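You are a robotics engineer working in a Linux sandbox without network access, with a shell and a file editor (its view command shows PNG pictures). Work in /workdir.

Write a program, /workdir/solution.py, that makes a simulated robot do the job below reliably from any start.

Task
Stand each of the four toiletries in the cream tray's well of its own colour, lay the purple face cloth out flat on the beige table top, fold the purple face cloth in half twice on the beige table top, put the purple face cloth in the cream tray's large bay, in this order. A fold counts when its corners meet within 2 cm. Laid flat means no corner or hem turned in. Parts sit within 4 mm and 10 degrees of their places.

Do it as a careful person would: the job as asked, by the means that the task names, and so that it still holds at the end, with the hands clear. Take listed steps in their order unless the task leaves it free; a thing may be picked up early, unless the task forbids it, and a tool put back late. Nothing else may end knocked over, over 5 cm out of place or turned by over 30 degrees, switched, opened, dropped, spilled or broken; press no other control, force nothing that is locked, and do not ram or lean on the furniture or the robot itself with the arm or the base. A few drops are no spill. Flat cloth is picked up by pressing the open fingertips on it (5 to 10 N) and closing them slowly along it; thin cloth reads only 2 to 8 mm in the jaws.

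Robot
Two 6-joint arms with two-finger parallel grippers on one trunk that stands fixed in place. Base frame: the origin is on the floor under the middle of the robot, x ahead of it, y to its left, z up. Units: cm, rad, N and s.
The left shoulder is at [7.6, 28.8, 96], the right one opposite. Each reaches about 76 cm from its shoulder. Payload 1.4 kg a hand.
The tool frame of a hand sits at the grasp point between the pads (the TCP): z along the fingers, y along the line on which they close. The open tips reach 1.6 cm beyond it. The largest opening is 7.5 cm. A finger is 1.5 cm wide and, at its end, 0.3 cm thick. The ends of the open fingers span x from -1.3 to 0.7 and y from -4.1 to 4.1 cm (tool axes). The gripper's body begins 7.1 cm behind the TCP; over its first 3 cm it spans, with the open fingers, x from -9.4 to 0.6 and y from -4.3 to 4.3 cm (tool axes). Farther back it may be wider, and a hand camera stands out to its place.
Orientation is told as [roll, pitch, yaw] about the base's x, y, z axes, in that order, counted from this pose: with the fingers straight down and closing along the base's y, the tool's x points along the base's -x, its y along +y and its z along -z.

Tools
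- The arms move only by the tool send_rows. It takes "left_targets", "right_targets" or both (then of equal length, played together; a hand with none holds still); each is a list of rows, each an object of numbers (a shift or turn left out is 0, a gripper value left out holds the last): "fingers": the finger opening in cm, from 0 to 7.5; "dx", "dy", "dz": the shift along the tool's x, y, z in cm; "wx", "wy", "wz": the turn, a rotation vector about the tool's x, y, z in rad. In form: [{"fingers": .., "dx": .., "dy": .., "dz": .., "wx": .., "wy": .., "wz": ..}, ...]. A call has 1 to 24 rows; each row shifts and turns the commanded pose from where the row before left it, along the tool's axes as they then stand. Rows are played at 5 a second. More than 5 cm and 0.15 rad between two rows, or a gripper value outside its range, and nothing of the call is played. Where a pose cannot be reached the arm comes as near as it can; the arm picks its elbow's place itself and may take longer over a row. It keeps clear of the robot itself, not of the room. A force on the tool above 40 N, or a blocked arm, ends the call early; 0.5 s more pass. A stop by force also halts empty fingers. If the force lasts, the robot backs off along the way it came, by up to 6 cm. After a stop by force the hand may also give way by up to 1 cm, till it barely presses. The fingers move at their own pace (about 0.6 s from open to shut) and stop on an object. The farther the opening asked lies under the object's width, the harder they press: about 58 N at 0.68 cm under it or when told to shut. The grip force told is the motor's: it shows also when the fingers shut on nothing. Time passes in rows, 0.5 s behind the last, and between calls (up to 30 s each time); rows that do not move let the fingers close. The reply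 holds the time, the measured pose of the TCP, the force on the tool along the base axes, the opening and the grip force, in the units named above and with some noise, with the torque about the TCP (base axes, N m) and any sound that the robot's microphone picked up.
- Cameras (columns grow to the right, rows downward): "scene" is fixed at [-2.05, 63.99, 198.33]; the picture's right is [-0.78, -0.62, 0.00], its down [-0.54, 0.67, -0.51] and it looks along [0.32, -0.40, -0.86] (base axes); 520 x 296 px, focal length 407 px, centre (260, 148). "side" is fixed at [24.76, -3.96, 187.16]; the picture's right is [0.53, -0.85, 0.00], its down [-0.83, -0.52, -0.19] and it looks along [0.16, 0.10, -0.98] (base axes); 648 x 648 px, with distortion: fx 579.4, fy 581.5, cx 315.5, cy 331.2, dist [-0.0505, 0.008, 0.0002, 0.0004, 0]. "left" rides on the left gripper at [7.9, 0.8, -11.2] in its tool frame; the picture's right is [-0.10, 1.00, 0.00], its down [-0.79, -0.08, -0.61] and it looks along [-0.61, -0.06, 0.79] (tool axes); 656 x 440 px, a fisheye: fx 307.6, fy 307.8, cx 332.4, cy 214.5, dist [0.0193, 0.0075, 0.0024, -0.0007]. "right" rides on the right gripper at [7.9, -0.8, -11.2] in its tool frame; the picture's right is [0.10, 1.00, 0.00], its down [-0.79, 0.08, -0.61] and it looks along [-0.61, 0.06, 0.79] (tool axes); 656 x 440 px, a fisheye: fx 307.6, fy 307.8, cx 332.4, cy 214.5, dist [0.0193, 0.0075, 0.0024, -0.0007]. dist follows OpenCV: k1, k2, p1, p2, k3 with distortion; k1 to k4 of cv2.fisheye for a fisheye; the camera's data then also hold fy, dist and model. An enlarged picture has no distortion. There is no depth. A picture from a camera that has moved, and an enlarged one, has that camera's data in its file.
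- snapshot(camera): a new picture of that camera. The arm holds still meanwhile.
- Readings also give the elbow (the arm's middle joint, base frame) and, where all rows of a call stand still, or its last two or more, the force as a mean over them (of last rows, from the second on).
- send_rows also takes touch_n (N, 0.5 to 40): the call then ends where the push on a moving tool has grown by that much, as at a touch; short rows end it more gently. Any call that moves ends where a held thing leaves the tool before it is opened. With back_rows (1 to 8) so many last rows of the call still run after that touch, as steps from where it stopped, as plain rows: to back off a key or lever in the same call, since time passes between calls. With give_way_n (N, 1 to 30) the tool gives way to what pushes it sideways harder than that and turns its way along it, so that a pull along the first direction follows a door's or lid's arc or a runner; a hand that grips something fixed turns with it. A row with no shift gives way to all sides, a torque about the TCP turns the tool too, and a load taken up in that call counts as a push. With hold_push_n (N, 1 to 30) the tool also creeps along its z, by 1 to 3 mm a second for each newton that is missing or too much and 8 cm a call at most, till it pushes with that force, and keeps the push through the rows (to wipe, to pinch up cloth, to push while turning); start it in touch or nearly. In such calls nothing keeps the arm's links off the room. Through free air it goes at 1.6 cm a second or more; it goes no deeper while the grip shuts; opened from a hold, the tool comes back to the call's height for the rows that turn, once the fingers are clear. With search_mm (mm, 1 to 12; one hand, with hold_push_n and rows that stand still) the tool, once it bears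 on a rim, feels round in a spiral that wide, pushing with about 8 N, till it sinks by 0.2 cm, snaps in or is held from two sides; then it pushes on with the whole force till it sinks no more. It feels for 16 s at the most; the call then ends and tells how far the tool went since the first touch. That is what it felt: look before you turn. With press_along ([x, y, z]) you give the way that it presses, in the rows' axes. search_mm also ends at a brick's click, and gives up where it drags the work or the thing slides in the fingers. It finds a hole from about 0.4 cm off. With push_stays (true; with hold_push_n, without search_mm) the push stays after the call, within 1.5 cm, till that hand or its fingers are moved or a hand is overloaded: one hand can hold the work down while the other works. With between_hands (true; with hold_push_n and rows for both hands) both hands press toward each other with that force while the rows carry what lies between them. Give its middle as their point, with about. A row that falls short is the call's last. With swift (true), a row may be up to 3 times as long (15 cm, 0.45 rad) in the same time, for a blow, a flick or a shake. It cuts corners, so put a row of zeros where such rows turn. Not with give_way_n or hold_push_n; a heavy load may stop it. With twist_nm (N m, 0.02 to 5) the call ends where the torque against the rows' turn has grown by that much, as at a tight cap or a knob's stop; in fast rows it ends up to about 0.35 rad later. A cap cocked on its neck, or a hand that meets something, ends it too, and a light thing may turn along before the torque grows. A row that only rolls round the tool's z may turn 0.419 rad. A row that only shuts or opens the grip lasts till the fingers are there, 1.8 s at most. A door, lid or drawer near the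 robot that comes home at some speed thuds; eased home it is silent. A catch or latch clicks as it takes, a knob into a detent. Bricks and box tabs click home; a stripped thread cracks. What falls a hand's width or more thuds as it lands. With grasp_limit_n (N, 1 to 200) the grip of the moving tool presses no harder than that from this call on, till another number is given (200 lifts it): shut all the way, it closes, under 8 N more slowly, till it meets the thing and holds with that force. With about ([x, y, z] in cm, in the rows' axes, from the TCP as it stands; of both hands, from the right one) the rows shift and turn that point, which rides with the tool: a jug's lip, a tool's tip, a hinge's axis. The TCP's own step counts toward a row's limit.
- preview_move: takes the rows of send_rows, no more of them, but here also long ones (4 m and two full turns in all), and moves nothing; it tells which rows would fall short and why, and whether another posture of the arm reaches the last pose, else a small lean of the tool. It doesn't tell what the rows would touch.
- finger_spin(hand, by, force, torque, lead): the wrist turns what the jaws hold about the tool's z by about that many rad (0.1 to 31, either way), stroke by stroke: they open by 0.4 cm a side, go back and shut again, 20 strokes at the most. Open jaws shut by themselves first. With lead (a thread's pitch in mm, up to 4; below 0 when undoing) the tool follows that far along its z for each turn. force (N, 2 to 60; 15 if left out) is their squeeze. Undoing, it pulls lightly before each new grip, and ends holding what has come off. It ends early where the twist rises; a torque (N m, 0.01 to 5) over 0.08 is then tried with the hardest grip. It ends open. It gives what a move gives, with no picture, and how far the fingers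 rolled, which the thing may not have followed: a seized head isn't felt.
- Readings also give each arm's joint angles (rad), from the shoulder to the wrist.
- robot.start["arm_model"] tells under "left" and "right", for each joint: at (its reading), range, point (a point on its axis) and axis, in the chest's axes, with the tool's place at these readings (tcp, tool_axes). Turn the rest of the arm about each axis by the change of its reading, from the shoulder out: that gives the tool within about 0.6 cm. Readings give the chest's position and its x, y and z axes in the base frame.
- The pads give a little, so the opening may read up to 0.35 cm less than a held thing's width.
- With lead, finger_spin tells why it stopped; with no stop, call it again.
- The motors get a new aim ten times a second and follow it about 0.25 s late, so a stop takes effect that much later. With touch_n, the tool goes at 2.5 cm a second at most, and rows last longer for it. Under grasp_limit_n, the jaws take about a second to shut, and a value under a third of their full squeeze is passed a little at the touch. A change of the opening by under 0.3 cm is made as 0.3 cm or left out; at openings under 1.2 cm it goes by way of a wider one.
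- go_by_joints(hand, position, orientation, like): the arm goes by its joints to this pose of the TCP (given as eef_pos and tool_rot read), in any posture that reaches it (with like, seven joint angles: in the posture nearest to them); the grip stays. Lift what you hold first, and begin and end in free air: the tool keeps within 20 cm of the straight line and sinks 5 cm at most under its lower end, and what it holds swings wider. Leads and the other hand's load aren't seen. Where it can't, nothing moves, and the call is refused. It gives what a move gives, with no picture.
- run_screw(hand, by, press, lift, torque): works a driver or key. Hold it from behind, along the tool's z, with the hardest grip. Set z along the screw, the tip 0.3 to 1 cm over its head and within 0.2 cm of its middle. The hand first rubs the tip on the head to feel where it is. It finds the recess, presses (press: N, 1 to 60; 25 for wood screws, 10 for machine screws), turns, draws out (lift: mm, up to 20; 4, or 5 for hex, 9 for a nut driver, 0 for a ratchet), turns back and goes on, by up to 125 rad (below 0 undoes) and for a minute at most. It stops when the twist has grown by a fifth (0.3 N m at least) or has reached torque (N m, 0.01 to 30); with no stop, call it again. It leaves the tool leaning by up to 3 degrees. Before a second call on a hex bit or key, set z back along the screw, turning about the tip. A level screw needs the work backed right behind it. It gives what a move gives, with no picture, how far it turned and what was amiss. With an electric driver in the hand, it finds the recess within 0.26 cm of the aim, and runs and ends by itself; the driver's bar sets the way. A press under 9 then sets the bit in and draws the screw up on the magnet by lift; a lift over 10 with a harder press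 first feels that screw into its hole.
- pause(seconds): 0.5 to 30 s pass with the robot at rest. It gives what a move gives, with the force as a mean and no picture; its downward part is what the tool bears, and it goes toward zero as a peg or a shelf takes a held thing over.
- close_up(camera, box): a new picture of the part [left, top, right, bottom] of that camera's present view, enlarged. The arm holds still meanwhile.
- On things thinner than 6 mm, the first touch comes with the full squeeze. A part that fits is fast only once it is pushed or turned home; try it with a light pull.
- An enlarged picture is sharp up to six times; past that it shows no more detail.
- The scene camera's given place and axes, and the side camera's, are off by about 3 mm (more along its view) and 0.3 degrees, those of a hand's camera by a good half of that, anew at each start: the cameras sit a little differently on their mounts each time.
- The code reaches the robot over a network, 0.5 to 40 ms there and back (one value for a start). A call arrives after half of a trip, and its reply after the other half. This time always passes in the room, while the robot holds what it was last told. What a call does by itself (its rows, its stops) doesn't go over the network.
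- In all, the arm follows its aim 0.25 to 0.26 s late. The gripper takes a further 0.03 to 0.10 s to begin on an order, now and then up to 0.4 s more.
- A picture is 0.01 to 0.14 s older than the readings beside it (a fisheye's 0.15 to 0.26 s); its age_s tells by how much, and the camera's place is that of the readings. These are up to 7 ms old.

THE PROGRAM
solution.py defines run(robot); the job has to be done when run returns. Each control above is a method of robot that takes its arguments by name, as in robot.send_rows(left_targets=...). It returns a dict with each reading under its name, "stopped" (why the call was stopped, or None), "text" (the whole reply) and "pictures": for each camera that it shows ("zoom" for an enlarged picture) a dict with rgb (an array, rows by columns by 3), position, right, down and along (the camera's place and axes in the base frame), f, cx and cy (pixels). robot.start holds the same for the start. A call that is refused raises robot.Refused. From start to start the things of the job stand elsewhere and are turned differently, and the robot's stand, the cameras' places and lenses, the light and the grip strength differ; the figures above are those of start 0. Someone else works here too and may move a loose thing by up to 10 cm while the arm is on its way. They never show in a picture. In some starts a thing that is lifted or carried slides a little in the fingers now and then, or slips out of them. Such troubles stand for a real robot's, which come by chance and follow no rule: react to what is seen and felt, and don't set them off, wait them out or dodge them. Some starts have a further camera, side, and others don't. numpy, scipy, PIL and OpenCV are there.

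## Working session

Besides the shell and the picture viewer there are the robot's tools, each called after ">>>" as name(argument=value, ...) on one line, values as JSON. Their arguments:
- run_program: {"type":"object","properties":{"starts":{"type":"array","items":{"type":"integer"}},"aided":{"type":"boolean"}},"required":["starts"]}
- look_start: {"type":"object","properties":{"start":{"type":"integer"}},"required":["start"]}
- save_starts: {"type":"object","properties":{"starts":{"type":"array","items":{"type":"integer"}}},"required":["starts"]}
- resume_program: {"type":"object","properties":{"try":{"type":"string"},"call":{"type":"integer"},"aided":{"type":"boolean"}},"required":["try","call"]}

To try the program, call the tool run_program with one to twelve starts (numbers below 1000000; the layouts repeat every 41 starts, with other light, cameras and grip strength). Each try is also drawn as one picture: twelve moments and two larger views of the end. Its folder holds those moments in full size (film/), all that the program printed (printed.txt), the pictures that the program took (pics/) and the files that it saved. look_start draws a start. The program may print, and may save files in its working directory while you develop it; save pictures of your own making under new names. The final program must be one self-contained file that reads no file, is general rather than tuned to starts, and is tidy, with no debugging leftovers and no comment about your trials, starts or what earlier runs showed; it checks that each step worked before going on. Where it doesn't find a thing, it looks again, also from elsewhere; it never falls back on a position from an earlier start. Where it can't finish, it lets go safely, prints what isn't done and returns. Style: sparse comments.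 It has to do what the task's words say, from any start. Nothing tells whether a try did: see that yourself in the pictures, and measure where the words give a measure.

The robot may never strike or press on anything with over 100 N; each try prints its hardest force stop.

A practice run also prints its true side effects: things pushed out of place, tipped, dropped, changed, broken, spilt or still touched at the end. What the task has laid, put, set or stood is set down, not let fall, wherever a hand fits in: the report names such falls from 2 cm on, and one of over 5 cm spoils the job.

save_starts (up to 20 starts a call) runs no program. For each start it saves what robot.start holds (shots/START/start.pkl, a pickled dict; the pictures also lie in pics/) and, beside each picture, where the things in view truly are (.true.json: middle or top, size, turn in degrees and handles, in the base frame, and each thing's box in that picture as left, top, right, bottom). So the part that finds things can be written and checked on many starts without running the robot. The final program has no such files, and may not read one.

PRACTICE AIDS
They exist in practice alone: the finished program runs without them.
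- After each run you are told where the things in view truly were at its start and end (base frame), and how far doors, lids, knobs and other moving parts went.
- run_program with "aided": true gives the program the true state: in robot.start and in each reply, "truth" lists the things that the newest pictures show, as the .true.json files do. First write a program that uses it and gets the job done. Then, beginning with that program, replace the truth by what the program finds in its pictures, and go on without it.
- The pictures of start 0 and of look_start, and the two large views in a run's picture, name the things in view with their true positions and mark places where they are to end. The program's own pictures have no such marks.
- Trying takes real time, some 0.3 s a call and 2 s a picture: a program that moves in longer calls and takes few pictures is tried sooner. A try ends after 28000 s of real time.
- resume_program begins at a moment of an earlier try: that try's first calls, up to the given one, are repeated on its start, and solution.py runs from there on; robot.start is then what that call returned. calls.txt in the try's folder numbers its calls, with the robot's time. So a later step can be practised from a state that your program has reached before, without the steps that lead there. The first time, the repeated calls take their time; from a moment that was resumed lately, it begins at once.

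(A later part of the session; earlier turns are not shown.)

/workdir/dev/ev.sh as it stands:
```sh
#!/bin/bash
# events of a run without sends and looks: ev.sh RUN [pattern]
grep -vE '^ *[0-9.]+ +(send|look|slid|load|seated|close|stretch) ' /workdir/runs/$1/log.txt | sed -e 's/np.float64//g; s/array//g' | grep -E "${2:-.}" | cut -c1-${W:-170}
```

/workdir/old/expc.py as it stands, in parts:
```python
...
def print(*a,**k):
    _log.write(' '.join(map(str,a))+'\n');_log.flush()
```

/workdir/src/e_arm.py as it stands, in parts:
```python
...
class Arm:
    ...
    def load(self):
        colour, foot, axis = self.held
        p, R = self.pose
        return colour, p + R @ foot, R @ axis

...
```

```bash
cd /workdir && ls runs | tr '\n' ' ' | cut -c1-3000; echo; for s in 51 53 69 57; do echo "== $s"; W=230 dev/ev.sh 042_start$s 'LOWER|STAGE|PINCH|SCOOP|TROUBLE' | head -24; done
```

```text
004_start0 005_start4 005_start6 006_start11 006_start20 007_start1 007_start12 007_start14 007_start17 007_start2 007_start21 007_start27 007_start28 007_start33 007_start39 007_start40 007_start7 008_start10 008_start36 008_start39 009_start36 010_start10 010_start36 011_start10 011_start36 011_start37 011_start39 012_start10 013_start10 014_start10 015_start10 016_start12 016_start13 016_start27 016_start5 017_start10 017_start11 017_start12 017_start28 017_start36 017_start6 018_start6 019_start6 020_start6 021_start6 022_start6 023_start6 024_start6 025_start0 025_start21 025_start27 025_start34 025_start5 025_start6 026_start5 027_start5 028_start5 029_start5 030_start6 031_start6 032_start6 033_start6 034_start6 035_start6 036_start6 037_start6 038_start6 039_start6 040_start6 041_start6 042_start45 042_start51 042_start52 042_start53 042_start57 042_start69 

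== 51
195.8 TROUBLE 112 the pink one has moved 
285.2 STAGE 177 0 None 0 [12.6, 13.3, 15.9, 20.4, 23.2, 27.1] [[60.0, -22.0, 74.3], [72.5, -20.6, 74.3], [53.2, -33.4, 74.3], [46.2, -14.2, 74.4]]
294.6  PINCH [('l', 0.23, [-0.7, -0.5, 74.3], [-0.0, -2.0, 4.0], -48, 40), ('r', 0.43, [-0.1, 0.1, 74.2], [-1.0, 1.0, 7.0], -2, 5)]
313.9 STAGE 195 0 0 0 [28.4, 28.8, 29.1, 29.7, 39.8, 42.2] [[58.7, 7.9, 74.9], [55.7, -21.6, 74.3], [27.3, -16.6, 74.7], [29.8, 11.7, 75.0]]
322.7  PINCH [('l', 0.2, [0.1, -0.3, 74.4], [1.0, -1.0, 4.0], -53, 30), ('r', 0.32, [-0.3, 0.4, 74.4], [-1.0, 1.0, 8.0], 37, 10)]
327.4  LOWER 204 [('l', 14.39, 3.7, 0.18), ('r', 14.1, 5.1, 0.32)] view 52 [[33.4, 8.7, 78.7], [32.5, -17.2, 78.3], [27.4, -16.8, 74.6], [31.0, 11.8, 74.9]]
329.9  LOWER 207 [('l', 14.02, 2.7, 0.18), ('r', 14.11, 5.3, 0.32)] view 54 [[32.4, 8.7, 78.7], [32.7, -17.3, 78.6], [27.4, -16.8, 74.6], [31.0, 11.8, 74.9]]
336.4 STAGE 213 1 None 0 [2.0, 2.3, 27.0, 28.8, 29.0, 30.8] [[29.4, 10.1, 74.5], [27.4, -18.8, 75.1], [27.3, -16.8, 74.3], [31.0, 11.8, 75.0]]
352.6  PINCH [('r', 0.63, [-0.0, 0.2, 74.5], [-0.0, -0.0, 18.0], 29, 0)]
354.4 TROUBLE 220 the cloth has left the fingers 
360.7 STAGE 225 0 1 0 [2.2, 2.8, 26.4, 28.6, 28.7, 30.8] [[28.7, 9.1, 74.4], [27.6, -19.5, 75.5], [27.2, -17.3, 74.3], [30.5, 11.2, 75.0]]
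373.9  PINCH [('l', 0.43, [-0.4, -0.6, 74.2], [1.0, -2.0, 9.0], -30, 0), ('r', 0.74, [-0.2, 0.7, 74.4], [1.0, 1.0, 12.0], 19, 0)]
390.7 STAGE 240 0 None 0 [3.3, 4.9, 26.4, 29.4, 29.5, 32.4] [[45.0, 11.9, 74.7], [48.6, -17.3, 75.4], [44.6, -14.5, 74.4], [46.0, 15.0, 75.0]]
404.3  PINCH [('l', 0.25, [-0.2, -0.3, 73.9], [-0.0, -0.0, 8.0], -22, 0), ('r', 0.58, [-0.1, 0.5, 74.2], [-0.0, 1.0, 8.0], 23, 0)]
420.2 STAGE 255 0 0 0 [28.3, 29.0, 29.4, 29.8, 40.9, 41.5] [[58.4, 13.2, 74.9], [58.8, -16.6, 74.3], [29.4, -15.6, 74.5], [29.4, 12.7, 75.2]]
429.2  PINCH [('l', 0.22, [0.2, -0.8, 74.3], [3.0, -2.0, 4.0], -34, 25), ('r', 0.25, [-0.2, 0.8, 74.5], [-1.0, 0.0, 6.0], 44, 20)]
433.9  LOWER 264 [('l', 12.95, 3.7, 0.22), ('r', 13.5, 5.0, 0.23)] view 71 [[33.4, 10.2, 78.8], [34.9, -15.4, 77.8], [30.0, -15.9, 74.5], [30.1, 13.3, 75.2]]
438.8  LOWER 267 [('l', 13.06, 4.7, 0.22), ('r', 14.29, 6.2, 0.23)] view 73 [[34.4, 10.2, 78.8], [36.1, -15.3, 77.7], [29.9, -15.9, 74.5], [30.1, 13.2, 75.1]]
443.5  LOWER 270 [('l', 13.55, 5.7, 0.22), ('r', 14.29, 6.1, 0.23)] view 75 [[35.3, 10.2, 78.8], [36.0, -15.3, 77.9], [29.9, -15.9, 74.5], [30.1, 13.2, 75.1]]
449.8 STAGE 276 1 1 0 [5.8, 7.3, 27.9, 28.3, 29.1, 30.9] [[35.6, 11.4, 77.3], [37.1, -16.9, 75.5], [29.9, -15.9, 74.6], [30.1, 13.2, 75.2]]
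465.4  SCOOP left 0.67 shift -0.06 facing 1 lean 0 [-2.  3. 11.] [[34.7, 12.1, 77.6], [37.1, -16.0, 75.5], [29.9, -15.1, 74.5], [31.1, 13.5, 75.5]]
469.6  LOWER 290 [('l', 16.79, 6.5, 0.58)] view 81 [[27.3, -10.8, 78.3], [30.0, -16.6, 75.3], [29.9, -15.1, 74.4], [29.9, -10.5, 80.1]]
471.6  LOWER 292 [('l', 15.61, 4.1, 0.58)] view 82 [[27.5, -13.7, 77.6], [30.0, -16.6, 75.3], [29.9, -15.1, 74.3], [29.9, -13.2, 79.4]]
473.4  LOWER 294 [('l', 15.27, 3.4, 0.58)] view 83 [[27.4, -14.2, 77.8], [30.0, -16.6, 75.3], [29.9, -15.1, 74.3], [29.9, -13.9, 79.6]]
== 53
184.7 STAGE 125 0 None 0 [10.2, 10.7, 12.3, 15.2, 22.3, 26.7] [[56.4, -10.2, 74.3], [66.5, -3.2, 74.3], [50.0, -18.2, 74.3], [41.3, -11.9, 74.5]]
196.9  PINCH [('l', 0.23, [0.5, -0.3, 74.6], [1.0, -1.0, 6.0], -49, 25)]
211.1 STAGE 138 0 None 0 [8.2, 14.8, 18.1, 21.7, 29.1, 34.9] [[56.3, 6.8, 74.3], [55.4, -8.0, 74.3], [41.8, 17.7, 74.3], [44.9, 25.3, 74.4]]
224.7  PINCH [('l', 0.69, [0.2, 0.2, 74.3], [-1.0, 0.0, 10.0], -23, 0), ('r', 0.49, [0.4, 0.7, 74.6], [-1.0, -0.0, 6.0], 26, 25)]
240.7 STAGE 153 0 None 0 [22.0, 28.2, 29.6, 29.9, 35.7, 41.3] [[56.8, 3.9, 74.8], [27.8, -1.8, 74.3], [29.1, 26.4, 74.3], [50.1, 33.0, 74.3]]
253.8  PINCH [('l', 0.49, [-0.0, -0.4, 74.0], [2.0, -1.0, 8.0], 2, 0), ('r', 0.23, [0.1, 0.5, 74.7], [-1.0, -0.0, 4.0], 35, 35)]
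270.9 STAGE 168 0 0 0 [28.6, 29.2, 29.4, 29.8, 41.1, 41.6] [[57.4, -1.3, 75.1], [28.0, -2.1, 74.3], [28.3, 27.7, 74.3], [57.5, 27.3, 74.3]]
284.0  PINCH [('l', 0.36, [-0.1, -0.3, 74.3], [0.0, -0.0, 7.0], -45, 15), ('r', 0.4, [0.2, 0.8, 74.6], [-2.0, -0.0, 4.0], 45, 30)]
288.6  LOWER 177 [('l', 12.9, 5.3, 0.36), ('r', 12.44, 3.9, 0.23)] view 47 [[31.9, 1.2, 78.0], [29.4, -2.0, 74.3], [28.8, 27.6, 74.3], [32.9, 26.8, 78.6]]
293.1  LOWER 180 [('l', 13.24, 7.1, 0.36), ('r', 13.05, 5.7, 0.23)] view 49 [[33.7, 1.2, 78.1], [29.4, -2.0, 74.3], [28.8, 27.6, 74.3], [34.8, 26.9, 78.4]]
297.8  LOWER 183 [('l', 14.19, 8.7, 0.36), ('r', 13.38, 6.7, 0.23)] view 51 [[34.6, 1.2, 78.0], [29.5, -2.0, 74.3], [28.7, 27.6, 74.3], [36.4, 26.8, 78.6]]
304.0 STAGE 189 1 1 1 [6.0, 8.0, 28.1, 28.2, 29.6, 31.2] [[35.1, 0.2, 77.3], [29.5, -2.0, 74.3], [28.7, 27.6, 74.3], [36.7, 28.4, 75.5]]
326.5  SCOOP left 0.73 shift 0.15 facing 0 lean 0 [-2.  1.  7.] [[34.2, 0.7, 78.2], [30.4, -2.2, 74.3], [28.8, 27.2, 74.3], [36.8, 28.0, 75.5]]
330.7  LOWER 205 [('l', 16.65, 5.6, 0.63)] view 57 [[31.6, 26.0, 75.6], [29.2, 19.6, 80.4], [28.6, 27.0, 74.3], [36.1, 28.2, 75.9]]
332.5  LOWER 207 [('l', 15.18, 3.1, 0.63)] view 58 [[32.3, 28.4, 75.8], [29.3, 22.0, 80.4], [28.6, 27.0, 74.3], [36.1, 28.3, 75.5]]
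343.9 STAGE 214 2 2 1 [0.4, 3.8, 4.0, 4.1, 7.8, 7.9] [[32.4, 28.4, 75.6], [28.4, 27.4, 76.8], [28.6, 27.0, 74.3], [36.2, 28.6, 75.3]]
361.9  SCOOP left 3.63 shift -0.28 facing -86 lean 0 [ 1.  0. -1.] [[33.0, 28.8, 75.6], [26.9, 25.9, 74.3], [29.4, 27.2, 74.3], [36.7, 29.0, 75.0]]
388.7 STAGE 238 2 None 1 [3.0, 3.7, 3.9, 6.9, 7.5, 10.5] [[33.0, 28.8, 75.6], [26.5, 26.5, 74.4], [29.4, 27.4, 74.3], [36.7, 29.0, 75.1]]
408.9  PINCH [('l', 0.4, [0.5, 0.6, 74.9], [-1.0, 1.0, 21.0], -27, 0)]
425.3 STAGE 253 0 None 1 [0.1, 2.4, 18.1, 18.2, 18.7, 18.9] [[39.1, 20.6, 74.8], [25.6, 7.6, 76.4], [25.5, 7.5, 74.3], [40.1, 18.4, 75.0]]
444.4  PINCH [('l', 0.76, [0.2, 0.2, 74.6], [1.0, -1.0, 11.0], -46, 0)]
457.8 STAGE 266 0 None 1 [1.0, 2.6, 13.5, 13.5, 14.6, 14.8] [[28.1, 33.9, 75.1], [27.1, 20.4, 76.8], [29.4, 19.2, 74.5], [29.1, 33.8, 76.2]]
477.2  PINCH [('r', 0.59, [0.5, 1.3, 75.4], [0.0, 0.0, 5.0], -242, 40)]
487.8 STAGE 279 0 None 1 [2.3, 3.1, 17.9, 18.2, 19.3, 19.9] [[29.1, 7.1, 74.3], [43.1, -4.6, 74.9], [46.0, -3.5, 74.5], [30.9, 8.5, 75.3]]
== 69
234.2 STAGE 161 0 None 0 [11.0, 11.8, 15.5, 17.1, 21.5, 25.7] [[68.3, -27.4, 74.2], [79.7, -24.4, 74.3], [61.7, -36.2, 74.3], [54.3, -20.8, 74.4]]
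251.4  PINCH [('r', 0.0, [0.2, -0.5, 74.6], [-0.0, -0.0, 8.0], 9, 15)]
257.9  PINCH [('r', 0.0, [0.5, -0.4, 74.7], [-0.0, -0.0, 8.0], 9, 15)]
264.6  PINCH [('r', 0.38, [0.5, -0.3, 74.7], [0.0, -0.0, 9.0], 9, 15)]
274.5 STAGE 183 0 None 0 [14.7, 19.4, 22.6, 22.9, 29.1, 36.0] [[60.2, -9.2, 74.3], [61.5, -23.8, 74.3], [37.3, -7.7, 74.5], [47.0, 9.1, 74.5]]
287.7  PINCH [('l', 0.46, [0.3, -0.3, 74.5], [1.0, -1.0, 8.0], -49, 10), ('r', 0.35, [0.7, 0.7, 74.5], [-1.0, -0.0, 6.0], 8, 25)]
303.9 STAGE 198 0 0 0 [28.6, 29.1, 29.1, 29.7, 41.1, 41.3] [[58.7, -20.0, 74.9], [29.6, -20.9, 74.3], [28.0, 7.7, 74.3], [57.0, 9.7, 74.5]]
312.3  PINCH [('l', 0.0, [0.1, -0.6, 74.6], [0.0, -0.0, 5.0], -43, 25), ('r', 0.24, [-0.0, 0.5, 74.4], [-2.0, -0.0, 7.0], 47, 20)]
318.1  PINCH [('l', 0.35, [0.3, -0.5, 74.5], [-1.0, 0.0, 5.0], -43, 25)]
322.7  LOWER 212 [('l', 12.56, 5.1, 0.32), ('r', 12.46, 4.0, 0.24)] view 55 [[33.2, -17.8, 78.8], [30.7, -20.9, 74.3], [29.4, 8.1, 74.3], [33.6, 7.6, 78.8]]
327.2  LOWER 215 [('l', 13.7, 7.7, 0.32), ('r', 13.0, 5.9, 0.24)] view 57 [[35.2, -17.7, 78.8], [30.7, -20.9, 74.3], [29.4, 8.1, 74.3], [36.2, 7.6, 78.8]]
331.9  LOWER 218 [('l', 14.37, 8.6, 0.32), ('r', 13.18, 6.7, 0.24)] view 59 [[36.0, -17.6, 78.7], [30.7, -20.9, 74.3], [29.4, 8.1, 74.3], [37.0, 7.6, 78.7]]
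336.5  LOWER 221 [('l', 14.35, 8.5, 0.32), ('r', 13.44, 7.4, 0.24)] view 61 [[36.7, -17.7, 78.7], [30.7, -20.9, 74.3], [29.4, 8.1, 74.3], [36.9, 7.6, 78.8]]
342.5 STAGE 227 1 1 1 [6.9, 7.4, 27.8, 27.8, 29.0, 30.7] [[37.2, -18.6, 77.5], [30.7, -20.9, 74.3], [29.4, 8.1, 74.3], [36.7, 9.2, 77.5]]
357.5  SCOOP right 0.78 shift 0.0 facing 1 lean 0 [-0. -2. 11.] [[37.3, -17.7, 75.7], [31.6, -20.9, 74.7], [29.4, 8.1, 74.3], [36.6, 9.1, 77.6]]
361.7  LOWER 241 [('r', 15.44, 6.4, 0.7)] view 67 [[36.3, 3.3, 80.5], [32.4, -2.0, 79.7], [29.4, 8.1, 74.3], [34.8, 9.1, 78.7]]
369.1 STAGE 247 2 2 1 [2.1, 3.0, 6.5, 6.7, 7.0, 8.0] [[35.9, 7.6, 76.7], [29.4, 5.1, 76.4], [29.4, 8.1, 74.3], [35.9, 9.7, 77.2]]
383.5  SCOOP left 0.38 shift -0.02 facing -89 lean 0 [-2. -2.  8.] [[38.6, 7.6, 76.5], [32.8, 3.6, 76.5], [31.7, 6.6, 74.9], [39.1, 9.8, 76.7]]
383.5 TROUBLE 257 the fingers did not get all layers 
390.4 STAGE 262 2 2 1 [2.3, 3.3, 7.3, 7.9, 8.1, 9.5] [[40.6, 7.5, 76.3], [32.8, 5.3, 75.7], [33.4, 8.5, 74.3], [41.2, 9.7, 76.4]]
404.3  SCOOP left 0.24 shift -0.09 facing -94 lean 0 [-2. -0.  8.] [[43.4, 7.1, 76.4], [36.3, 4.3, 75.8], [36.1, 7.7, 74.3], [44.0, 9.2, 76.5]]
404.3 TROUBLE 272 the fingers did not get all layers 
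411.4 STAGE 277 2 2 1 [2.2, 3.3, 5.9, 7.4, 7.4, 8.1] [[43.6, 7.0, 76.3], [37.9, 5.3, 74.9], [36.3, 8.2, 74.3], [44.3, 9.1, 76.4]]
425.9  SCOOP left 0.35 shift 0.03 facing -96 lean 0 [-2. -1.  7.] [[45.8, 6.6, 76.3], [40.5, 4.2, 76.2], [39.5, 6.7, 77.0], [46.5, 8.8, 76.5]]
== 57
206.6 STAGE 142 0 None 0 [11.9, 13.4, 14.7, 19.7, 23.6, 24.2] [[58.7, -11.3, 74.3], [70.2, -8.2, 74.3], [53.9, -25.2, 72.7], [46.0, -7.1, 74.4]]
227.0 STAGE 154 0 None 0 [11.9, 13.4, 14.7, 19.7, 23.6, 24.2] [[58.7, -11.3, 74.3], [70.2, -8.2, 74.3], [53.9, -25.2, 72.7], [46.0, -7.1, 74.4]]
240.2  PINCH [('l', 0.27, [-0.6, -0.4, 74.2], [-0.0, -0.0, 4.0], -43, 25)]
253.9 STAGE 167 0 None 0 [16.1, 16.6, 17.9, 19.8, 29.4, 36.2] [[54.2, 6.7, 74.3], [59.5, -9.0, 74.3], [36.5, 9.3, 74.3], [43.8, 23.6, 74.3]]
267.7  PINCH [('l', 0.63, [0.3, 0.5, 74.0], [1.0, -0.0, 9.0], -32, 0), ('r', 0.36, [0.2, 0.7, 74.5], [-0.0, 1.0, 4.0], 23, 30)]
283.7 STAGE 182 0 0 0 [28.5, 29.1, 29.2, 29.8, 41.2, 41.3] [[57.6, -2.9, 74.3], [28.5, -3.5, 74.3], [27.3, 25.0, 74.6], [56.4, 26.9, 74.3]]
293.0  PINCH [('l', 0.34, [-0.1, -0.5, 74.3], [2.0, -1.0, 7.0], -43, 10), ('r', 0.22, [0.1, 0.4, 74.5], [1.0, 1.0, 4.0], 47, 30)]
297.6  LOWER 191 [('l', 13.37, 4.9, 0.32), ('r', 12.79, 3.7, 0.22)] view 52 [[32.0, -1.4, 78.0], [29.8, -4.4, 74.3], [27.3, 24.7, 74.4], [32.7, 24.8, 77.6]]
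302.2  LOWER 194 [('l', 13.94, 6.4, 0.32), ('r', 13.01, 5.0, 0.22)] view 54 [[33.4, -1.2, 78.0], [29.8, -4.4, 74.3], [27.3, 24.7, 74.4], [34.3, 24.9, 77.7]]
306.9  LOWER 197 [('l', 13.98, 7.1, 0.32), ('r', 13.09, 5.9, 0.24)] view 56 [[34.3, -1.2, 77.9], [29.8, -4.4, 74.3], [27.3, 24.7, 74.4], [34.9, 24.8, 77.7]]
311.7  LOWER 200 [('l', 13.99, 7.5, 0.34), ('r', 13.23, 6.7, 0.24)] view 58 [[35.0, -1.2, 77.9], [29.8, -4.4, 74.3], [27.3, 24.7, 74.4], [35.3, 25.0, 77.7]]
317.8 STAGE 206 1 1 1 [5.9, 8.4, 28.4, 28.7, 29.2, 31.1] [[35.4, -2.5, 77.2], [29.8, -4.4, 74.3], [27.3, 24.7, 74.4], [35.6, 26.2, 75.5]]
339.6  SCOOP left 0.43 shift 0.12 facing 3 lean 10 [-3.  1.  8.] [[35.1, -2.5, 76.8], [30.8, -5.0, 74.3], [27.3, 23.7, 74.4], [35.6, 25.2, 75.5]]
343.9  LOWER 222 [('l', 15.06, 5.2, 0.42)] view 64 [[31.5, 23.0, 76.4], [31.5, 14.2, 77.9], [27.2, 23.8, 74.4], [35.0, 25.6, 76.0]]
355.4 STAGE 229 2 2 1 [4.2, 4.2, 4.9, 6.3, 8.3, 11.2] [[31.3, 22.9, 75.6], [25.8, 19.8, 76.0], [27.2, 23.8, 74.3], [35.3, 25.7, 75.3]]
373.6  SCOOP left 0.99 shift -0.35 facing 8 lean 0 [-0.  2. 13.] [[32.2, 21.0, 75.1], [26.4, 18.7, 76.4], [28.2, 22.5, 74.4], [35.7, 21.1, 76.0]]
396.6 STAGE 251 2 None 1 [0.9, 5.6, 5.7, 6.0, 6.4, 11.6] [[38.9, 55.9, 75.5], [40.3, 50.4, 75.5], [39.8, 56.0, 74.7], [36.3, 61.3, 75.2]]
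```

```bash
cd /workdir && for r in 033 034 035 036 041; do echo "== $r"; W=260 dev/ev.sh ${r}_start6 | grep -vE 'FILM|CINE|peek' | head -14; done; python3 - <<'E'
import pickle,glob
d=pickle.load(open(sorted(glob.glob('/workdir/runs/042_start57/o*.pkl'))[-2],'rb'));print(d['T'])
E
```

```text
== 033
360.2  LOWER 3 [('l', 15.45, 3.4, 0.23), ('r', 14.65, 3.6, 0.31)] view 2 [[32.1, 11.9, 74.8], [32.6, -14.6, 74.8], [26.6, -15.4, 74.5], [28.4, 12.3, 76.7]]
365.9  LOWER 6 [('l', 14.29, 0.0, 0.23), ('r', 14.05, 1.2, 0.31)] view 4 [[28.8, 11.5, 74.6], [30.3, -14.8, 74.7], [24.7, -15.5, 74.5], [26.7, 13.2, 74.9]]
371.4  LOWER 9 [('l', 14.19, -1.1, 0.23), ('r', None, 0.7, 0.31)] view 6 [[27.8, 11.5, 74.6], [29.8, -14.9, 74.7], [23.6, -15.5, 74.5], [25.7, 13.0, 74.9]]
374.3 F1 11 [[27.2, 13.6, 75.1], [24.3, -15.2, 76.1], [22.0, -14.6, 74.5], [26.4, 14.2, 74.9]]
377.1 OUTLINE 1 seen 1.0 area 0.55 open 0.52 [[27.2, 13.6, 75.1], [24.3, -15.2, 76.1], [22.0, -14.6, 74.5], [26.4, 14.2, 74.9]] call 14
377.1 shape 14 [15.27 16.07 29.69 30.38] [0.22 0.97 0.28 0.45] 0.55
377.1 [((3.5613601091522895), 'left')]
388.5  SCOOP left 0.65 shift 0.05 facing -8 lean 0 [-0.  3. 12.] [[27.6, 12.7, 76.2], [24.4, -14.5, 76.1], [22.1, -13.8, 74.5], [27.5, 13.9, 75.5]]
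392.9  LOWER 23 [('l', 15.9, 5.0, 0.44)] view 10 [[23.6, -11.1, 78.7], [24.3, -14.7, 76.1], [22.0, -14.1, 74.5], [25.2, -9.0, 80.7]]
397.6  LOWER 25 [('l', 15.35, 4.1, 0.44)] view 11 [[23.3, -12.1, 78.6], [24.3, -14.8, 76.1], [22.0, -14.1, 74.5], [25.3, -9.4, 80.8]]
400.5 F2 27 [[23.0, -14.4, 76.3], [24.1, -14.9, 75.6], [22.0, -14.1, 74.5], [21.9, -12.3, 75.5]] [1.0, 1.2, 1.8, 2.2, 2.4, 3.4]
403.8 OUTLINE 2 seen 1.0 area 0.28 open 0.27 [[23.0, -14.4, 76.3], [24.1, -14.9, 75.6], [22.0, -14.1, 74.5], [21.9, -12.3, 75.5]] call 30
403.8 shape 30 [14.38 15.59 16.12 16.2 ] [0.42 0.76 0.37 0.32] 0.28
== 034
360.2  LOWER 3 [('l', 14.37, 4.0, 0.26), ('r', 13.97, 4.2, 0.31)] view 2 [[32.6, 13.4, 77.3], [33.0, -13.2, 77.2], [29.0, -15.1, 74.5], [27.8, 14.3, 74.9]]
362.2  LOWER 6 [('l', 14.37, 3.8, 0.26), ('r', 13.9, 3.8, 0.31)] view 4 [[32.5, 13.4, 75.1], [32.7, -13.2, 75.1], [29.3, -15.2, 74.7], [27.8, 14.3, 74.9]]
365.1 F1 8 [[26.6, 13.5, 75.2], [27.9, -13.9, 76.0], [28.5, -14.7, 74.4], [26.3, 13.5, 74.7]]
368.0 OUTLINE 1 seen 1.0 area 0.52 open 0.5 [[26.6, 13.5, 75.2], [27.9, -13.9, 76.0], [28.5, -14.7, 74.4], [26.3, 13.5, 74.7]] call 11
368.0 shape 11 [14.81 15.82 28.56 29.99] [0.56 0.07 0.56 0.74] 0.52
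== 035
379.3  SCOOP left 0.44 shift 0.01 facing 4 lean 0 [-1.  4. 14.] [[27.8, 14.5, 75.4], [28.1, -13.3, 75.9], [28.9, -14.1, 74.4], [27.8, 14.5, 74.6]]
383.5  LOWER 9 [('l', 13.92, 4.8, 0.44)] view 2 [[28.0, -10.5, 80.5], [28.2, -13.4, 76.0], [28.9, -14.1, 74.4], [28.6, -6.9, 79.4]]
388.0  LOWER 11 [('l', 15.3, 6.6, 0.42)] view 3 [[28.0, -8.7, 80.7], [28.2, -13.4, 76.0], [28.9, -14.1, 74.4], [29.3, -3.5, 79.3]]
389.7  LOWER 13 [('l', 15.32, 6.4, 0.42)] view 4 [[28.9, -11.1, 79.3], [28.2, -13.4, 76.0], [28.9, -14.1, 74.5], [28.9, -7.5, 80.4]]
392.4 F2 16 L1 [28.9, -14.2, 74.4] L2..4 [[-0.7, -0.7, 75.9], [0.1, 0.1, 76.1], [-1.7, -2.3, 75.9]] spread 3.0
401.5 before 19 L1 [28.9, -14.2, 74.4] L2..4 [[-0.7, -0.7, 75.9], [0.1, 0.1, 76.1], [-1.7, -2.3, 75.9]] spread 3.0
407.0  PINCH [('r', 0.52, [0.7, 1.1, 74.8], [-1.0, -3.0, 20.0], -43, 0)]
408.5 lifted 0.42 L1 [29.1, -14.1, 74.5] L2..4 [[-0.8, -0.4, 75.7], [-0.2, 0.3, 75.9], [-0.2, -3.7, 76.1]] spread 4.0
410.3 pulled 0.42 L1 [29.1, -14.2, 74.5] L2..4 [[-0.8, -0.4, 75.6], [-0.2, 0.2, 75.7], [-0.2, -2.0, 76.3]] spread 2.2
412.9 after 30 L1 [29.1, -14.2, 74.4] L2..4 [[-0.9, -0.4, 75.5], [-0.2, 0.3, 75.5], [-2.3, -1.5, 75.4]] spread 2.8
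414.3 before 32 L1 [29.1, -14.2, 74.4] L2..4 [[-0.9, -0.4, 75.5], [-0.2, 0.3, 75.5], [-2.3, -1.5, 75.4]] spread 2.8
419.4  PINCH [('r', 0.7, [1.0, 1.4, 74.7], [-1.0, -4.0, 20.0], -43, 0)]
421.0 lifted 0.68 L1 [28.2, -14.9, 74.4] L2..4 [[-0.2, -1.8, 76.5], [0.9, -1.7, 77.8], [-0.4, -2.9, 76.9]] spread 3.0
422.8 pulled 0.68 L1 [28.7, -16.7, 74.5] L2..4 [[-0.4, -1.6, 76.6], [0.7, -1.7, 77.9], [-0.6, -2.7, 77.1]] spread 2.8
== 036
359.9  LOWER 3 [('l', 14.25, 3.0, 0.26), ('r', 14.27, 4.4, 0.31)] view 2 [[31.7, 12.0, 77.1], [33.4, -14.1, 77.0], [28.3, -15.1, 74.5], [28.2, 14.3, 74.9]]
362.4  LOWER 6 [('l', 14.17, 2.0, 0.26), ('r', 14.36, 4.0, 0.31)] view 4 [[30.7, 12.0, 77.2], [33.0, -14.0, 77.2], [28.2, -15.2, 74.5], [28.2, 14.2, 74.9]]
364.7  LOWER 9 [('l', 14.08, 1.2, 0.26), ('r', 14.34, 4.0, 0.31)] view 6 [[30.0, 11.9, 77.3], [33.0, -13.9, 77.1], [28.2, -15.2, 74.5], [28.2, 14.2, 74.9]]
367.1  LOWER 12 [('l', 13.92, 0.8, 0.26), ('r', 14.31, 3.8, 0.31)] view 8 [[29.6, 11.8, 77.3], [32.8, -14.0, 76.9], [28.2, -15.2, 74.5], [28.2, 14.2, 74.9]]
373.8 OUTLINE 1 seen 1.0 area 0.54 open 0.51 [[27.1, 12.9, 75.4], [28.1, -15.8, 75.7], [28.2, -15.1, 74.5], [28.2, 14.2, 74.8]] call 18
373.8 F1 18 [[27.1, 12.9, 75.4], [28.1, -15.8, 75.7], [28.2, -15.1, 74.5], [28.2, 14.2, 74.8]]
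373.8 shape 18 [15.26 15.58 29.76 30.63] [0.46 0.91 0.74 0.32] 0.54
385.2  SCOOP left 0.47 shift -0.03 facing 2 lean 0 [-2.  3. 11.] [[27.9, 13.0, 75.6], [28.2, -15.0, 75.7], [28.2, -14.4, 74.5], [29.7, 14.1, 74.6]]
389.4  LOWER 27 [('l', 15.12, 6.5, 0.44)] view 12 [[29.4, -13.9, 78.8], [28.2, -15.0, 75.8], [28.2, -14.4, 74.5], [29.9, -7.3, 79.1]]
393.4 F2 31 L1 [28.2, -14.4, 74.5] L2..4 [[-0.0, 0.6, 75.7], [1.5, 1.2, 75.5], [1.3, -0.2, 76.6]] spread 1.9
== 041
397.3 OUTLINE 1 seen 1.0 area 0.29 open 0.27 [[29.7, -15.6, 75.5], [28.2, -15.0, 75.7], [28.2, -14.4, 74.5], [29.5, -14.2, 76.6]] call 3
397.3 shape 3 [14.48 15.45 16.2  17.3 ] [1.11 0.77 0.93 1.05] 0.29
410.8  SCOOP left 0.86 shift -0.2 facing -89 lean 0 [-2.  0.  8.] [[30.8, -15.6, 75.2], [29.2, -14.7, 75.0], [29.5, -13.7, 74.3], [30.5, -14.2, 76.9]]
429.6 OUTLINE 14 seen 1.0 area 0.27 open 0.26 [[27.7, -16.4, 75.3], [25.5, -15.6, 75.4], [25.6, -15.0, 74.4], [26.8, -14.7, 76.1]] call 32
429.6 shape 32 [14.81 15.16 15.62 16.03] [0.29 0.57 2.38 0.98] 0.27
429.6 END [1, 0] {'12': 0.6, '13': 2.5, '14': 1.2, '23': 2.3, '24': 1.6, '34': 1.9} [[25.6, -15.0, 74.4], [25.5, -15.6, 75.4], [27.7, -16.4, 75.3], [26.8, -14.7, 76.1]]
{'name': 'purple face cloth', 'centre': [45.2, 59.8, 76.2], 'corners': [[51.0, 66.0, 78.8], [40.9, 68.5, 75.7], [40.3, 50.4, 75.5], [50.2, 52.5, 75.6]], 'top_z': 79.7, 'own_corners': [[38.9, 55.9, 75.5], [40.3, 50.4, 75.5], [39.8, 56.0, 74.7], [36.3, 61.3, 75.2]], 'lies_open': 0.25}
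```

```bash
cd /workdir && cat src/e_arm.py && sed -n 1,165p src/a_geo.py
```

```text
def hand_shape(opening):
    """Balls (x, y, z, radius) that cover the hand, in tool axes."""
    balls = [(x, side * (opening / 2 + 0.08 * back), 1.6 - back, 0.3) for back in (0.3, 1.6, 3.1, 4.6, 6.1, 7.6)
             for x in np.linspace(0.4, -0.9 - 0.5 * back, 2 + int(back / 2.5)) for side in (-1, 1)]
    balls += [(x, y, -8.1, 1.0) for x in np.linspace(-8.4, -0.4, 5) for y in np.linspace(-3.6, 3.6, 5)]
    balls += [(x, y, -11.5, 2.2) for x in (-7.4, -4.4, -1.4) for y in (-4, 0, 4)]
    return np.array(balls + [(-4.1, 0, -15, 4.5), (-4.1, 0, -21, 5), (3.5, 0, -13, 2), (7.9, 0, -11.2, 2.8)])


class Arm:
    """One arm's readings, and where its hand truly is once the joint offsets are allowed for."""
    GIVE = np.array([0, 0.24, 0.17, 0.45, 1.2, 0]) / 1000

    def __init__(self, name, start, world):
        self.name, self.world = name, world
        self.kin = Kinematics(start['arm_model'][name], np.array(start['chest position']))
        self.slack, self.tint, self.held, self.aim = np.zeros(6), None, None, None
        # The offsets tilt the hand but leave its grasp point true at a pose in the middle of the reach.
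        self.middle = self.kin.inverse(lifted(self.kin.base + [33, 0], 90), DOWN)[0]
        p, _, points, axes = self.kin.forward(self.middle)
        self.zeroing, self.middle_sag = np.cross(axes, p - points).T, self.sag(self.middle)
        self.read(start)

    def read(self, reply):
        n = self.name
        self.read_p = np.array(reply[n + '_eef_pos'], float)
        self.read_R = Rotation.from_euler('xyz', reply[n + '_tool_rot']).as_matrix() @ DOWN
        self.read_q = np.array(reply[n + '_joint angles'])[Kinematics.JOINTS]
        self.opening = reply[n + '_opening']
        self.force = np.array(reply.get(n + '_mean force', reply[n + '_contact_force']))

    def sag(self, q):
        """How far the hand's weight bends each joint."""
        p, R, points, axes = self.kin.forward(q)
        return self.GIVE * (np.cross(UP, p + R @ [-2, 0, -13] - points) * axes).sum(1)

    def error(self, q, offsets, slack):
        """The shift and turn from the pose that is read at these joint angles to the true one."""
        true = q + offsets + slack + self.sag(q) - self.middle_sag
        p, R, _, _ = self.kin.forward(np.array([q, true, self.middle, self.middle + offsets]))
        return p[1] - p[0] - (p[3] - p[2]), R[1] @ R[0].T

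    def corrected(self, offsets, slack):
        shift, rotation = self.error(self.read_q, offsets, slack)
        return self.read_p + shift, rotation @ self.read_R

    @property
    def pose(self):
        return self.corrected(self.world.offsets(self.name), self.slack)

    @property
    def tip(self):
        p, R = self.pose
        return p + R @ TIP

    def joints(self):
        return self.kin.refine(*self.pose, self.read_q, 3)[0]

    def heading(self, p):
        return bearing(np.asarray(p)[..., :2] - self.kin.base)

    def as_read(self, p, R):
        """What the readings will be when the hand truly has this pose."""
        offsets = self.world.offsets(self.name)
        q, margin = self.kin.inverse(p, R)
        shift, rotation = self.error(q - offsets if margin > -0.5 else self.read_q, offsets, self.slack)
        return p - shift, rotation.T @ R

    def load(self):
        colour, foot, axis = self.held
        p, R = self.pose
        return colour, p + R @ foot, R @ axis

    def hold(self, colour, foot, axis):
        p, R = self.pose
        self.held = colour, R.T @ (foot - p), R.T @ axis

    def holds(self):
        """Whether the fingers still have the toiletry, if only by its cap."""
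        return self.opening > 2 * TOILETRIES[self.held[0]][0] * CAP_SHARE - 0.5

    def balls(self, q, opening):
        p, R, joints, _ = self.kin.forward(q)
        shape = hand_shape(opening)
        forearm = joints[..., 3:4, :] + (joints[..., 2:3, :] - joints[..., 3:4, :]) * np.linspace(0, 1, 5)[:, None]
        centres = np.concatenate([p[..., None, :] + shape[:, :3] @ flipped(R), forearm], -2)
        return centres, np.r_[shape[:, 3], [4.5] * 5]

    def solve(self, p, R, elbow):
        """Joint angles for these poses, and which of them are within easy reach."""
        q, margin = self.kin.inverse(p, R)
        read = q - self.world.offsets(self.name)
        free = np.minimum(read - self.kin.range[:, 0], self.kin.range[:, 1] - read).min(-1)
        return q, (np.minimum(margin, free) > 0.04) & (q[..., 2] > elbow)

    def gaps(self, q, opening, ignore=(), flying=False):
        """The clearance of hand and forearm. When `flying`, the fingertips and the load must keep off the table too."""
        centres, radii = self.balls(q, opening)
        gaps = self.world.clearance(centres, ignore) - radii
        gaps = np.where((radii > 0.5) | flying, np.minimum(gaps, centres[..., 2] - radii - TABLE_Z), gaps).min(-1)
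        stand = np.maximum(centres[..., 0] - PLATE[0], centres[..., 2] - PLATE[2]) - radii
        gaps = np.where(stand.min(-1) > 1.2, gaps, np.minimum(gaps, -1))
        if flying and self.held:
            p, R = self.kin.forward(q)[:2]
            hull = p[..., None, :] + cylinder(*self.held, 0) @ flipped(R)
            gaps = np.minimum(gaps, np.minimum(self.world.clearance(hull, ignore), hull[..., 2] - TABLE_Z - 1).min(-1))
        return gaps

    def room(self, p, R, opening, ignore=(), elbow=0.8, flying=False):
        """The clearance at these poses; far below zero where they are out of easy reach."""
        q, good = self.solve(p, R, elbow)
        room = np.full(good.shape, -99.0)
        if good.any():
            room[good] = self.gaps(q[good], opening, ignore, flying)
        return room

    def column(self, q, levels):
        """Joint angles that raise the hand from `q` to each level, drawn in and leaned out only as the reach demands."""
        p, R = self.kin.forward(q)[:2]
        pull, lean = (a.ravel() for a in np.meshgrid([0, 0.7, 1.5, 2.5, 4, 6, 8, 11, 14, 18], rad([0, 6, 14, 25])))
        out = lifted(toward(self.heading(p)), 0)
        raised, good = self.solve(lifted(p - pull[:, None] * out, 0) + levels[:, None, None] * UP,
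                                  turn(lean[:, None] * np.cross(out, UP)) @ R, 0.7)
        best = np.where(good, pull + 25 * lean, np.inf).argmin(1)
        column = [q]
        for k, level in enumerate(levels):
            column.append(raised[k, best[k]] if level > p[2] + 0.3 and good[k].any() else column[-1])
        return np.array(column[1:])

    def route(self, p, R, opening, step):
        """Poses that lead to the goal as low as there is room for; None if every way is blocked."""
        goal, margin = self.kin.inverse(p, R)
        if margin < -0.05:
            return None
        levels = min(self.pose[0][2], p[2]) + np.array([0, 1.2, 2.5, 4, 5.5, 7.5, 9.5, 12, 14.5, 17, 20, 23])
        ends = [self.column(q, np.minimum(levels, 103)) for q in (self.joints(), goal)]
        tucked = [np.tile(self.kin.inverse(lifted(self.kin.base + 15 * toward(a), 99), tool(a))[0], (len(levels), 1))
                  for a in (self.heading(self.pose[0]), self.heading(p))]
        for stops in (ends, ends[:1] + tucked + ends[1:]):
            grid = np.concatenate([np.linspace(a, b, 2 + int(np.abs(b - a).max() / 0.035))[:-1] for a, b in zip(stops, stops[1:])] + [ends[1][None]])
            places, axes = self.kin.forward(grid)[:2]
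            way = cheapest_way(places, self.gaps(grid, opening, flying=True), 0.04 if self.held else 0.004)
            if way:
                return thinned([(places[node], axes[node]) for node in way[:-1]] + [(p, R)], step)
        return None


def cheapest_way(places, gaps, dread):
    """Nodes (stage, level) through a grid of hand places, from the foot of its first column to the foot of its last."""
    risk = np.maximum(2.6 - gaps, 0) ** 2 + dread * (places[..., 2] - TABLE_Z) + 1e6 * (gaps < 0.25)
    climb = [0.25 * (places[i, :, 2] - places[i, 0, 2]) + np.cumsum(np.maximum(min(gaps[i, 0], 0.5) - 0.3 - gaps[i], 0)) * fear
             for i, fear in ((0, 100), (-1, 1e6))]
    total, came = climb[0] + np.minimum(risk[0], 30), []
    levels = np.arange(len(total))
    for stage in risk[1:]:
        options = total + np.where(np.abs(levels[:, None] - levels) > 1, np.inf, 0.15 * np.abs(levels[:, None] - levels))
        came.append(options.argmin(1))
        total = options.min(1) + stage
    total += climb[1]
    if total.min() > 1e5:
        return None
    way = [total.argmin()]
    for before in came[::-1]:
        way.insert(0, before[way[0]])
    return [(0, k) for k in range(way[0])] + list(enumerate(way)) + [(len(came), k) for k in range(way[-1] - 1, -1, -1)]


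def rows_between(a, b, step):
    return max(norm(b[0] - a[0]) / step, norm(rotvec(a[1].T @ b[1])) / 0.14)


def thinned(poses, step):
    """Leaves out the poses that one straight row passes anyway."""
    kept = poses[:1]
    for pose, following in zip(poses[1:], poses[2:]):
        stray = norm(np.cross(pose[0] - kept[-1][0], unit(following[0] - kept[-1][0])))
        if rows_between(kept[-1], following, step) > 0.97 or stray > 0.4:
            kept.append(pose)
    return kept[1:] + poses[-1:]
"""Packs the shower kit: four toiletries into their wells, then the face cloth flat, folded twice and into the bay."""
import collections
import itertools
import math

import cv2
import numpy as np
from scipy import ndimage
from scipy.spatial.transform import Rotation

TABLE_Z = 74.0
TABLE_SIZE = np.array([80.0, 122.0])
FLOOR_Z = 74.4
RIM_Z = 77.4
RING_Z = 76.15
KIT_HALF = np.array([14.5, 16.0])
BAY_X = -4.3
WELL_X = 10.0
RED_HALF = 8.0
LEAFLET_HALF = np.array([9.7, 21.0])
LEAFLET_HEIGHT = 26.5
LEAFLET_SLOPE = 0.48
CLOTH_SIDE = 29.5
PLATE = (17.0, 47.0, 85.0)  # the robot's stand reaches this far ahead, aside and up

# colour: radius, height, place of its well across the cream tray
TOILETRIES = {'pink': (2.5, 5.0, -3.85), 'green': (1.4, 7.4, -11.55),
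              'orange': (1.75, 9.9, 3.85), 'blue': (2.1, 10.9, 11.55)}

DOWN = np.diag([-1.0, 1.0, -1.0])
UP = np.array([0.0, 0.0, 1.0])
TIP = np.array([-0.3, 0.0, 1.6])
CAMERA = np.array([7.9, 0.0, -11.2])
rad = np.radians


def norm(v):
    return np.linalg.norm(v, axis=-1)


def unit(v):
    v = np.asarray(v, float)
    return v / (norm(v)[..., None] + 1e-12)


def wrap(angle, period=2 * np.pi):
    return (angle + period / 2) % period - period / 2


def bearing(v):
    return np.arctan2(v[..., 1], v[..., 0])


def toward(angle):
    return np.stack([np.cos(angle), np.sin(angle)], -1)


def left_of(v):
    return np.stack([-v[..., 1], v[..., 0]], -1)


def lifted(xy, z):
    xy = np.asarray(xy, float)[..., :2]
    return np.concatenate([xy, np.broadcast_to(z, xy.shape[:-1])[..., None]], -1)


def placed(pose, xy):
    """Points of a frame (x, y, yaw) in the base frame."""
    xy, u = np.asarray(xy, float), toward(pose[2])
    return pose[:2] + xy[..., :1] * u + xy[..., 1:2] * left_of(u)


def within(pose, xy):
    d, u = np.asarray(xy, float)[..., :2] - pose[:2], toward(pose[2])
    return np.stack([d @ u, d @ left_of(u)], -1)


def box_distance(xy, half):
    d = np.abs(xy) - half
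    return norm(np.maximum(d, 0)) + np.minimum(d.max(-1), 0)


def turn(vec):
    vec = np.asarray(vec, float)
    return Rotation.from_rotvec(vec.reshape(-1, 3)).as_matrix().reshape(vec.shape + (3,))


def rotvec(R):
    return Rotation.from_matrix(R.reshape(-1, 3, 3)).as_rotvec().reshape(R.shape[:-1])


def flipped(R):
    return np.swapaxes(R, -1, -2)


def apply(R, v):
    return (R @ np.asarray(v, float)[..., None])[..., 0]


def tool(yaw, lean=0.0, roll=0.0):
    """Fingers down, leaning by `lean` toward the heading `yaw` and by `roll` to its left."""
    yaw, lean, roll = (np.asarray(a, float)[..., None] for a in (yaw, lean, roll))
    return turn(yaw * UP) @ turn(lean * [0, -1, 0]) @ turn(roll * [1, 0, 0]) @ DOWN


def facing(R):
    return bearing(R[..., 1]) - np.pi / 2


def by_tip(tip, R):
    return np.asarray(tip, float) - apply(R, TIP), R


def blend(a, b, t):
    t = np.asarray(t, float)[..., None]
    return a[0] + (b[0] - a[0]) * t, a[1] @ turn(rotvec(a[1].T @ b[1]) * t)


class Kinematics:
    JOINTS = [0, 1, 3, 4, 5, 6]

    def __init__(self, model, chest):
        j = self.JOINTS
        self.at, self.range = np.array(model['at'])[j], np.array(model['range'])[j]
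        self.point = np.array(model['point'])[j] + chest
        self.axis = unit(np.array(model['axis'])[j])
        self.tcp = np.array(model['tcp']) + chest
        self.axes = Rotation.from_matrix(np.array(model['tool_axes']).T).as_matrix()
        self.base = self.point[0][:2]

    def forward(self, q):
        """Tool place and axes, and a point on each joint with its axis."""
        steps = turn((q - self.at)[..., None] * self.axis)
        R, t = np.broadcast_to(np.eye(3), q.shape[:-1] + (3, 3)), np.zeros(q.shape[:-1] + (3,))
        points, axes = [], []
        for j, (p, a) in enumerate(zip(self.point, self.axis)):
            points.append(R @ p + t)
            axes.append(R @ a)
            R = R @ steps[..., j, :, :]
            t = points[-1] - R @ p
        return R @ self.tcp + t, R @ self.axes, np.stack(points, -2), np.stack(axes, -2)

    def inverse(self, p, R):
        """Joint angles, and their least distance to a limit (negative where the pose is out of reach)."""
        p, R = np.broadcast_arrays(np.asarray(p, float)[..., None], R)
        p = p[..., 0]
        heading = bearing(p[..., :2] - 4 * R[..., :2, 0] - 14 * R[..., :2, 2] - self.base)
        q = np.tile(self.at, heading.shape + (1,))
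        q[..., 0] = heading * self.axis[0, 2]
        q[..., 1:4] = 0.7, 1.5, 0.7
        q[..., 5] = wrap(bearing(R[..., 1]) - np.pi / 2 - heading) * self.axis[5, 2]
        q, error = self.refine(p, R, q, 16)
        margin = np.minimum(q - self.range[:, 0], self.range[:, 1] - q).min(-1)
        return q, np.where(error < 0.05, margin, -1.0)

    def refine(self, p, R, q, rounds):
        for _ in range(rounds):
            pp, RR, points, axes = self.forward(q)
            e = np.concatenate([p - pp, 20 * rotvec(R @ flipped(RR))], -1)
            if np.abs(e).max() < 0.02:
                break
            Jt = np.concatenate([np.cross(axes, pp[..., None, :] - points), 20 * axes], -1)
            dq = np.linalg.solve(Jt @ flipped(Jt) + 0.3 * np.eye(6), Jt @ e[..., None])[..., 0]
            q = q + dq * np.minimum(1, 0.5 / (np.abs(dq).max(-1, keepdims=True) + 1e-9))
        return q, np.abs(e).max(-1)
```

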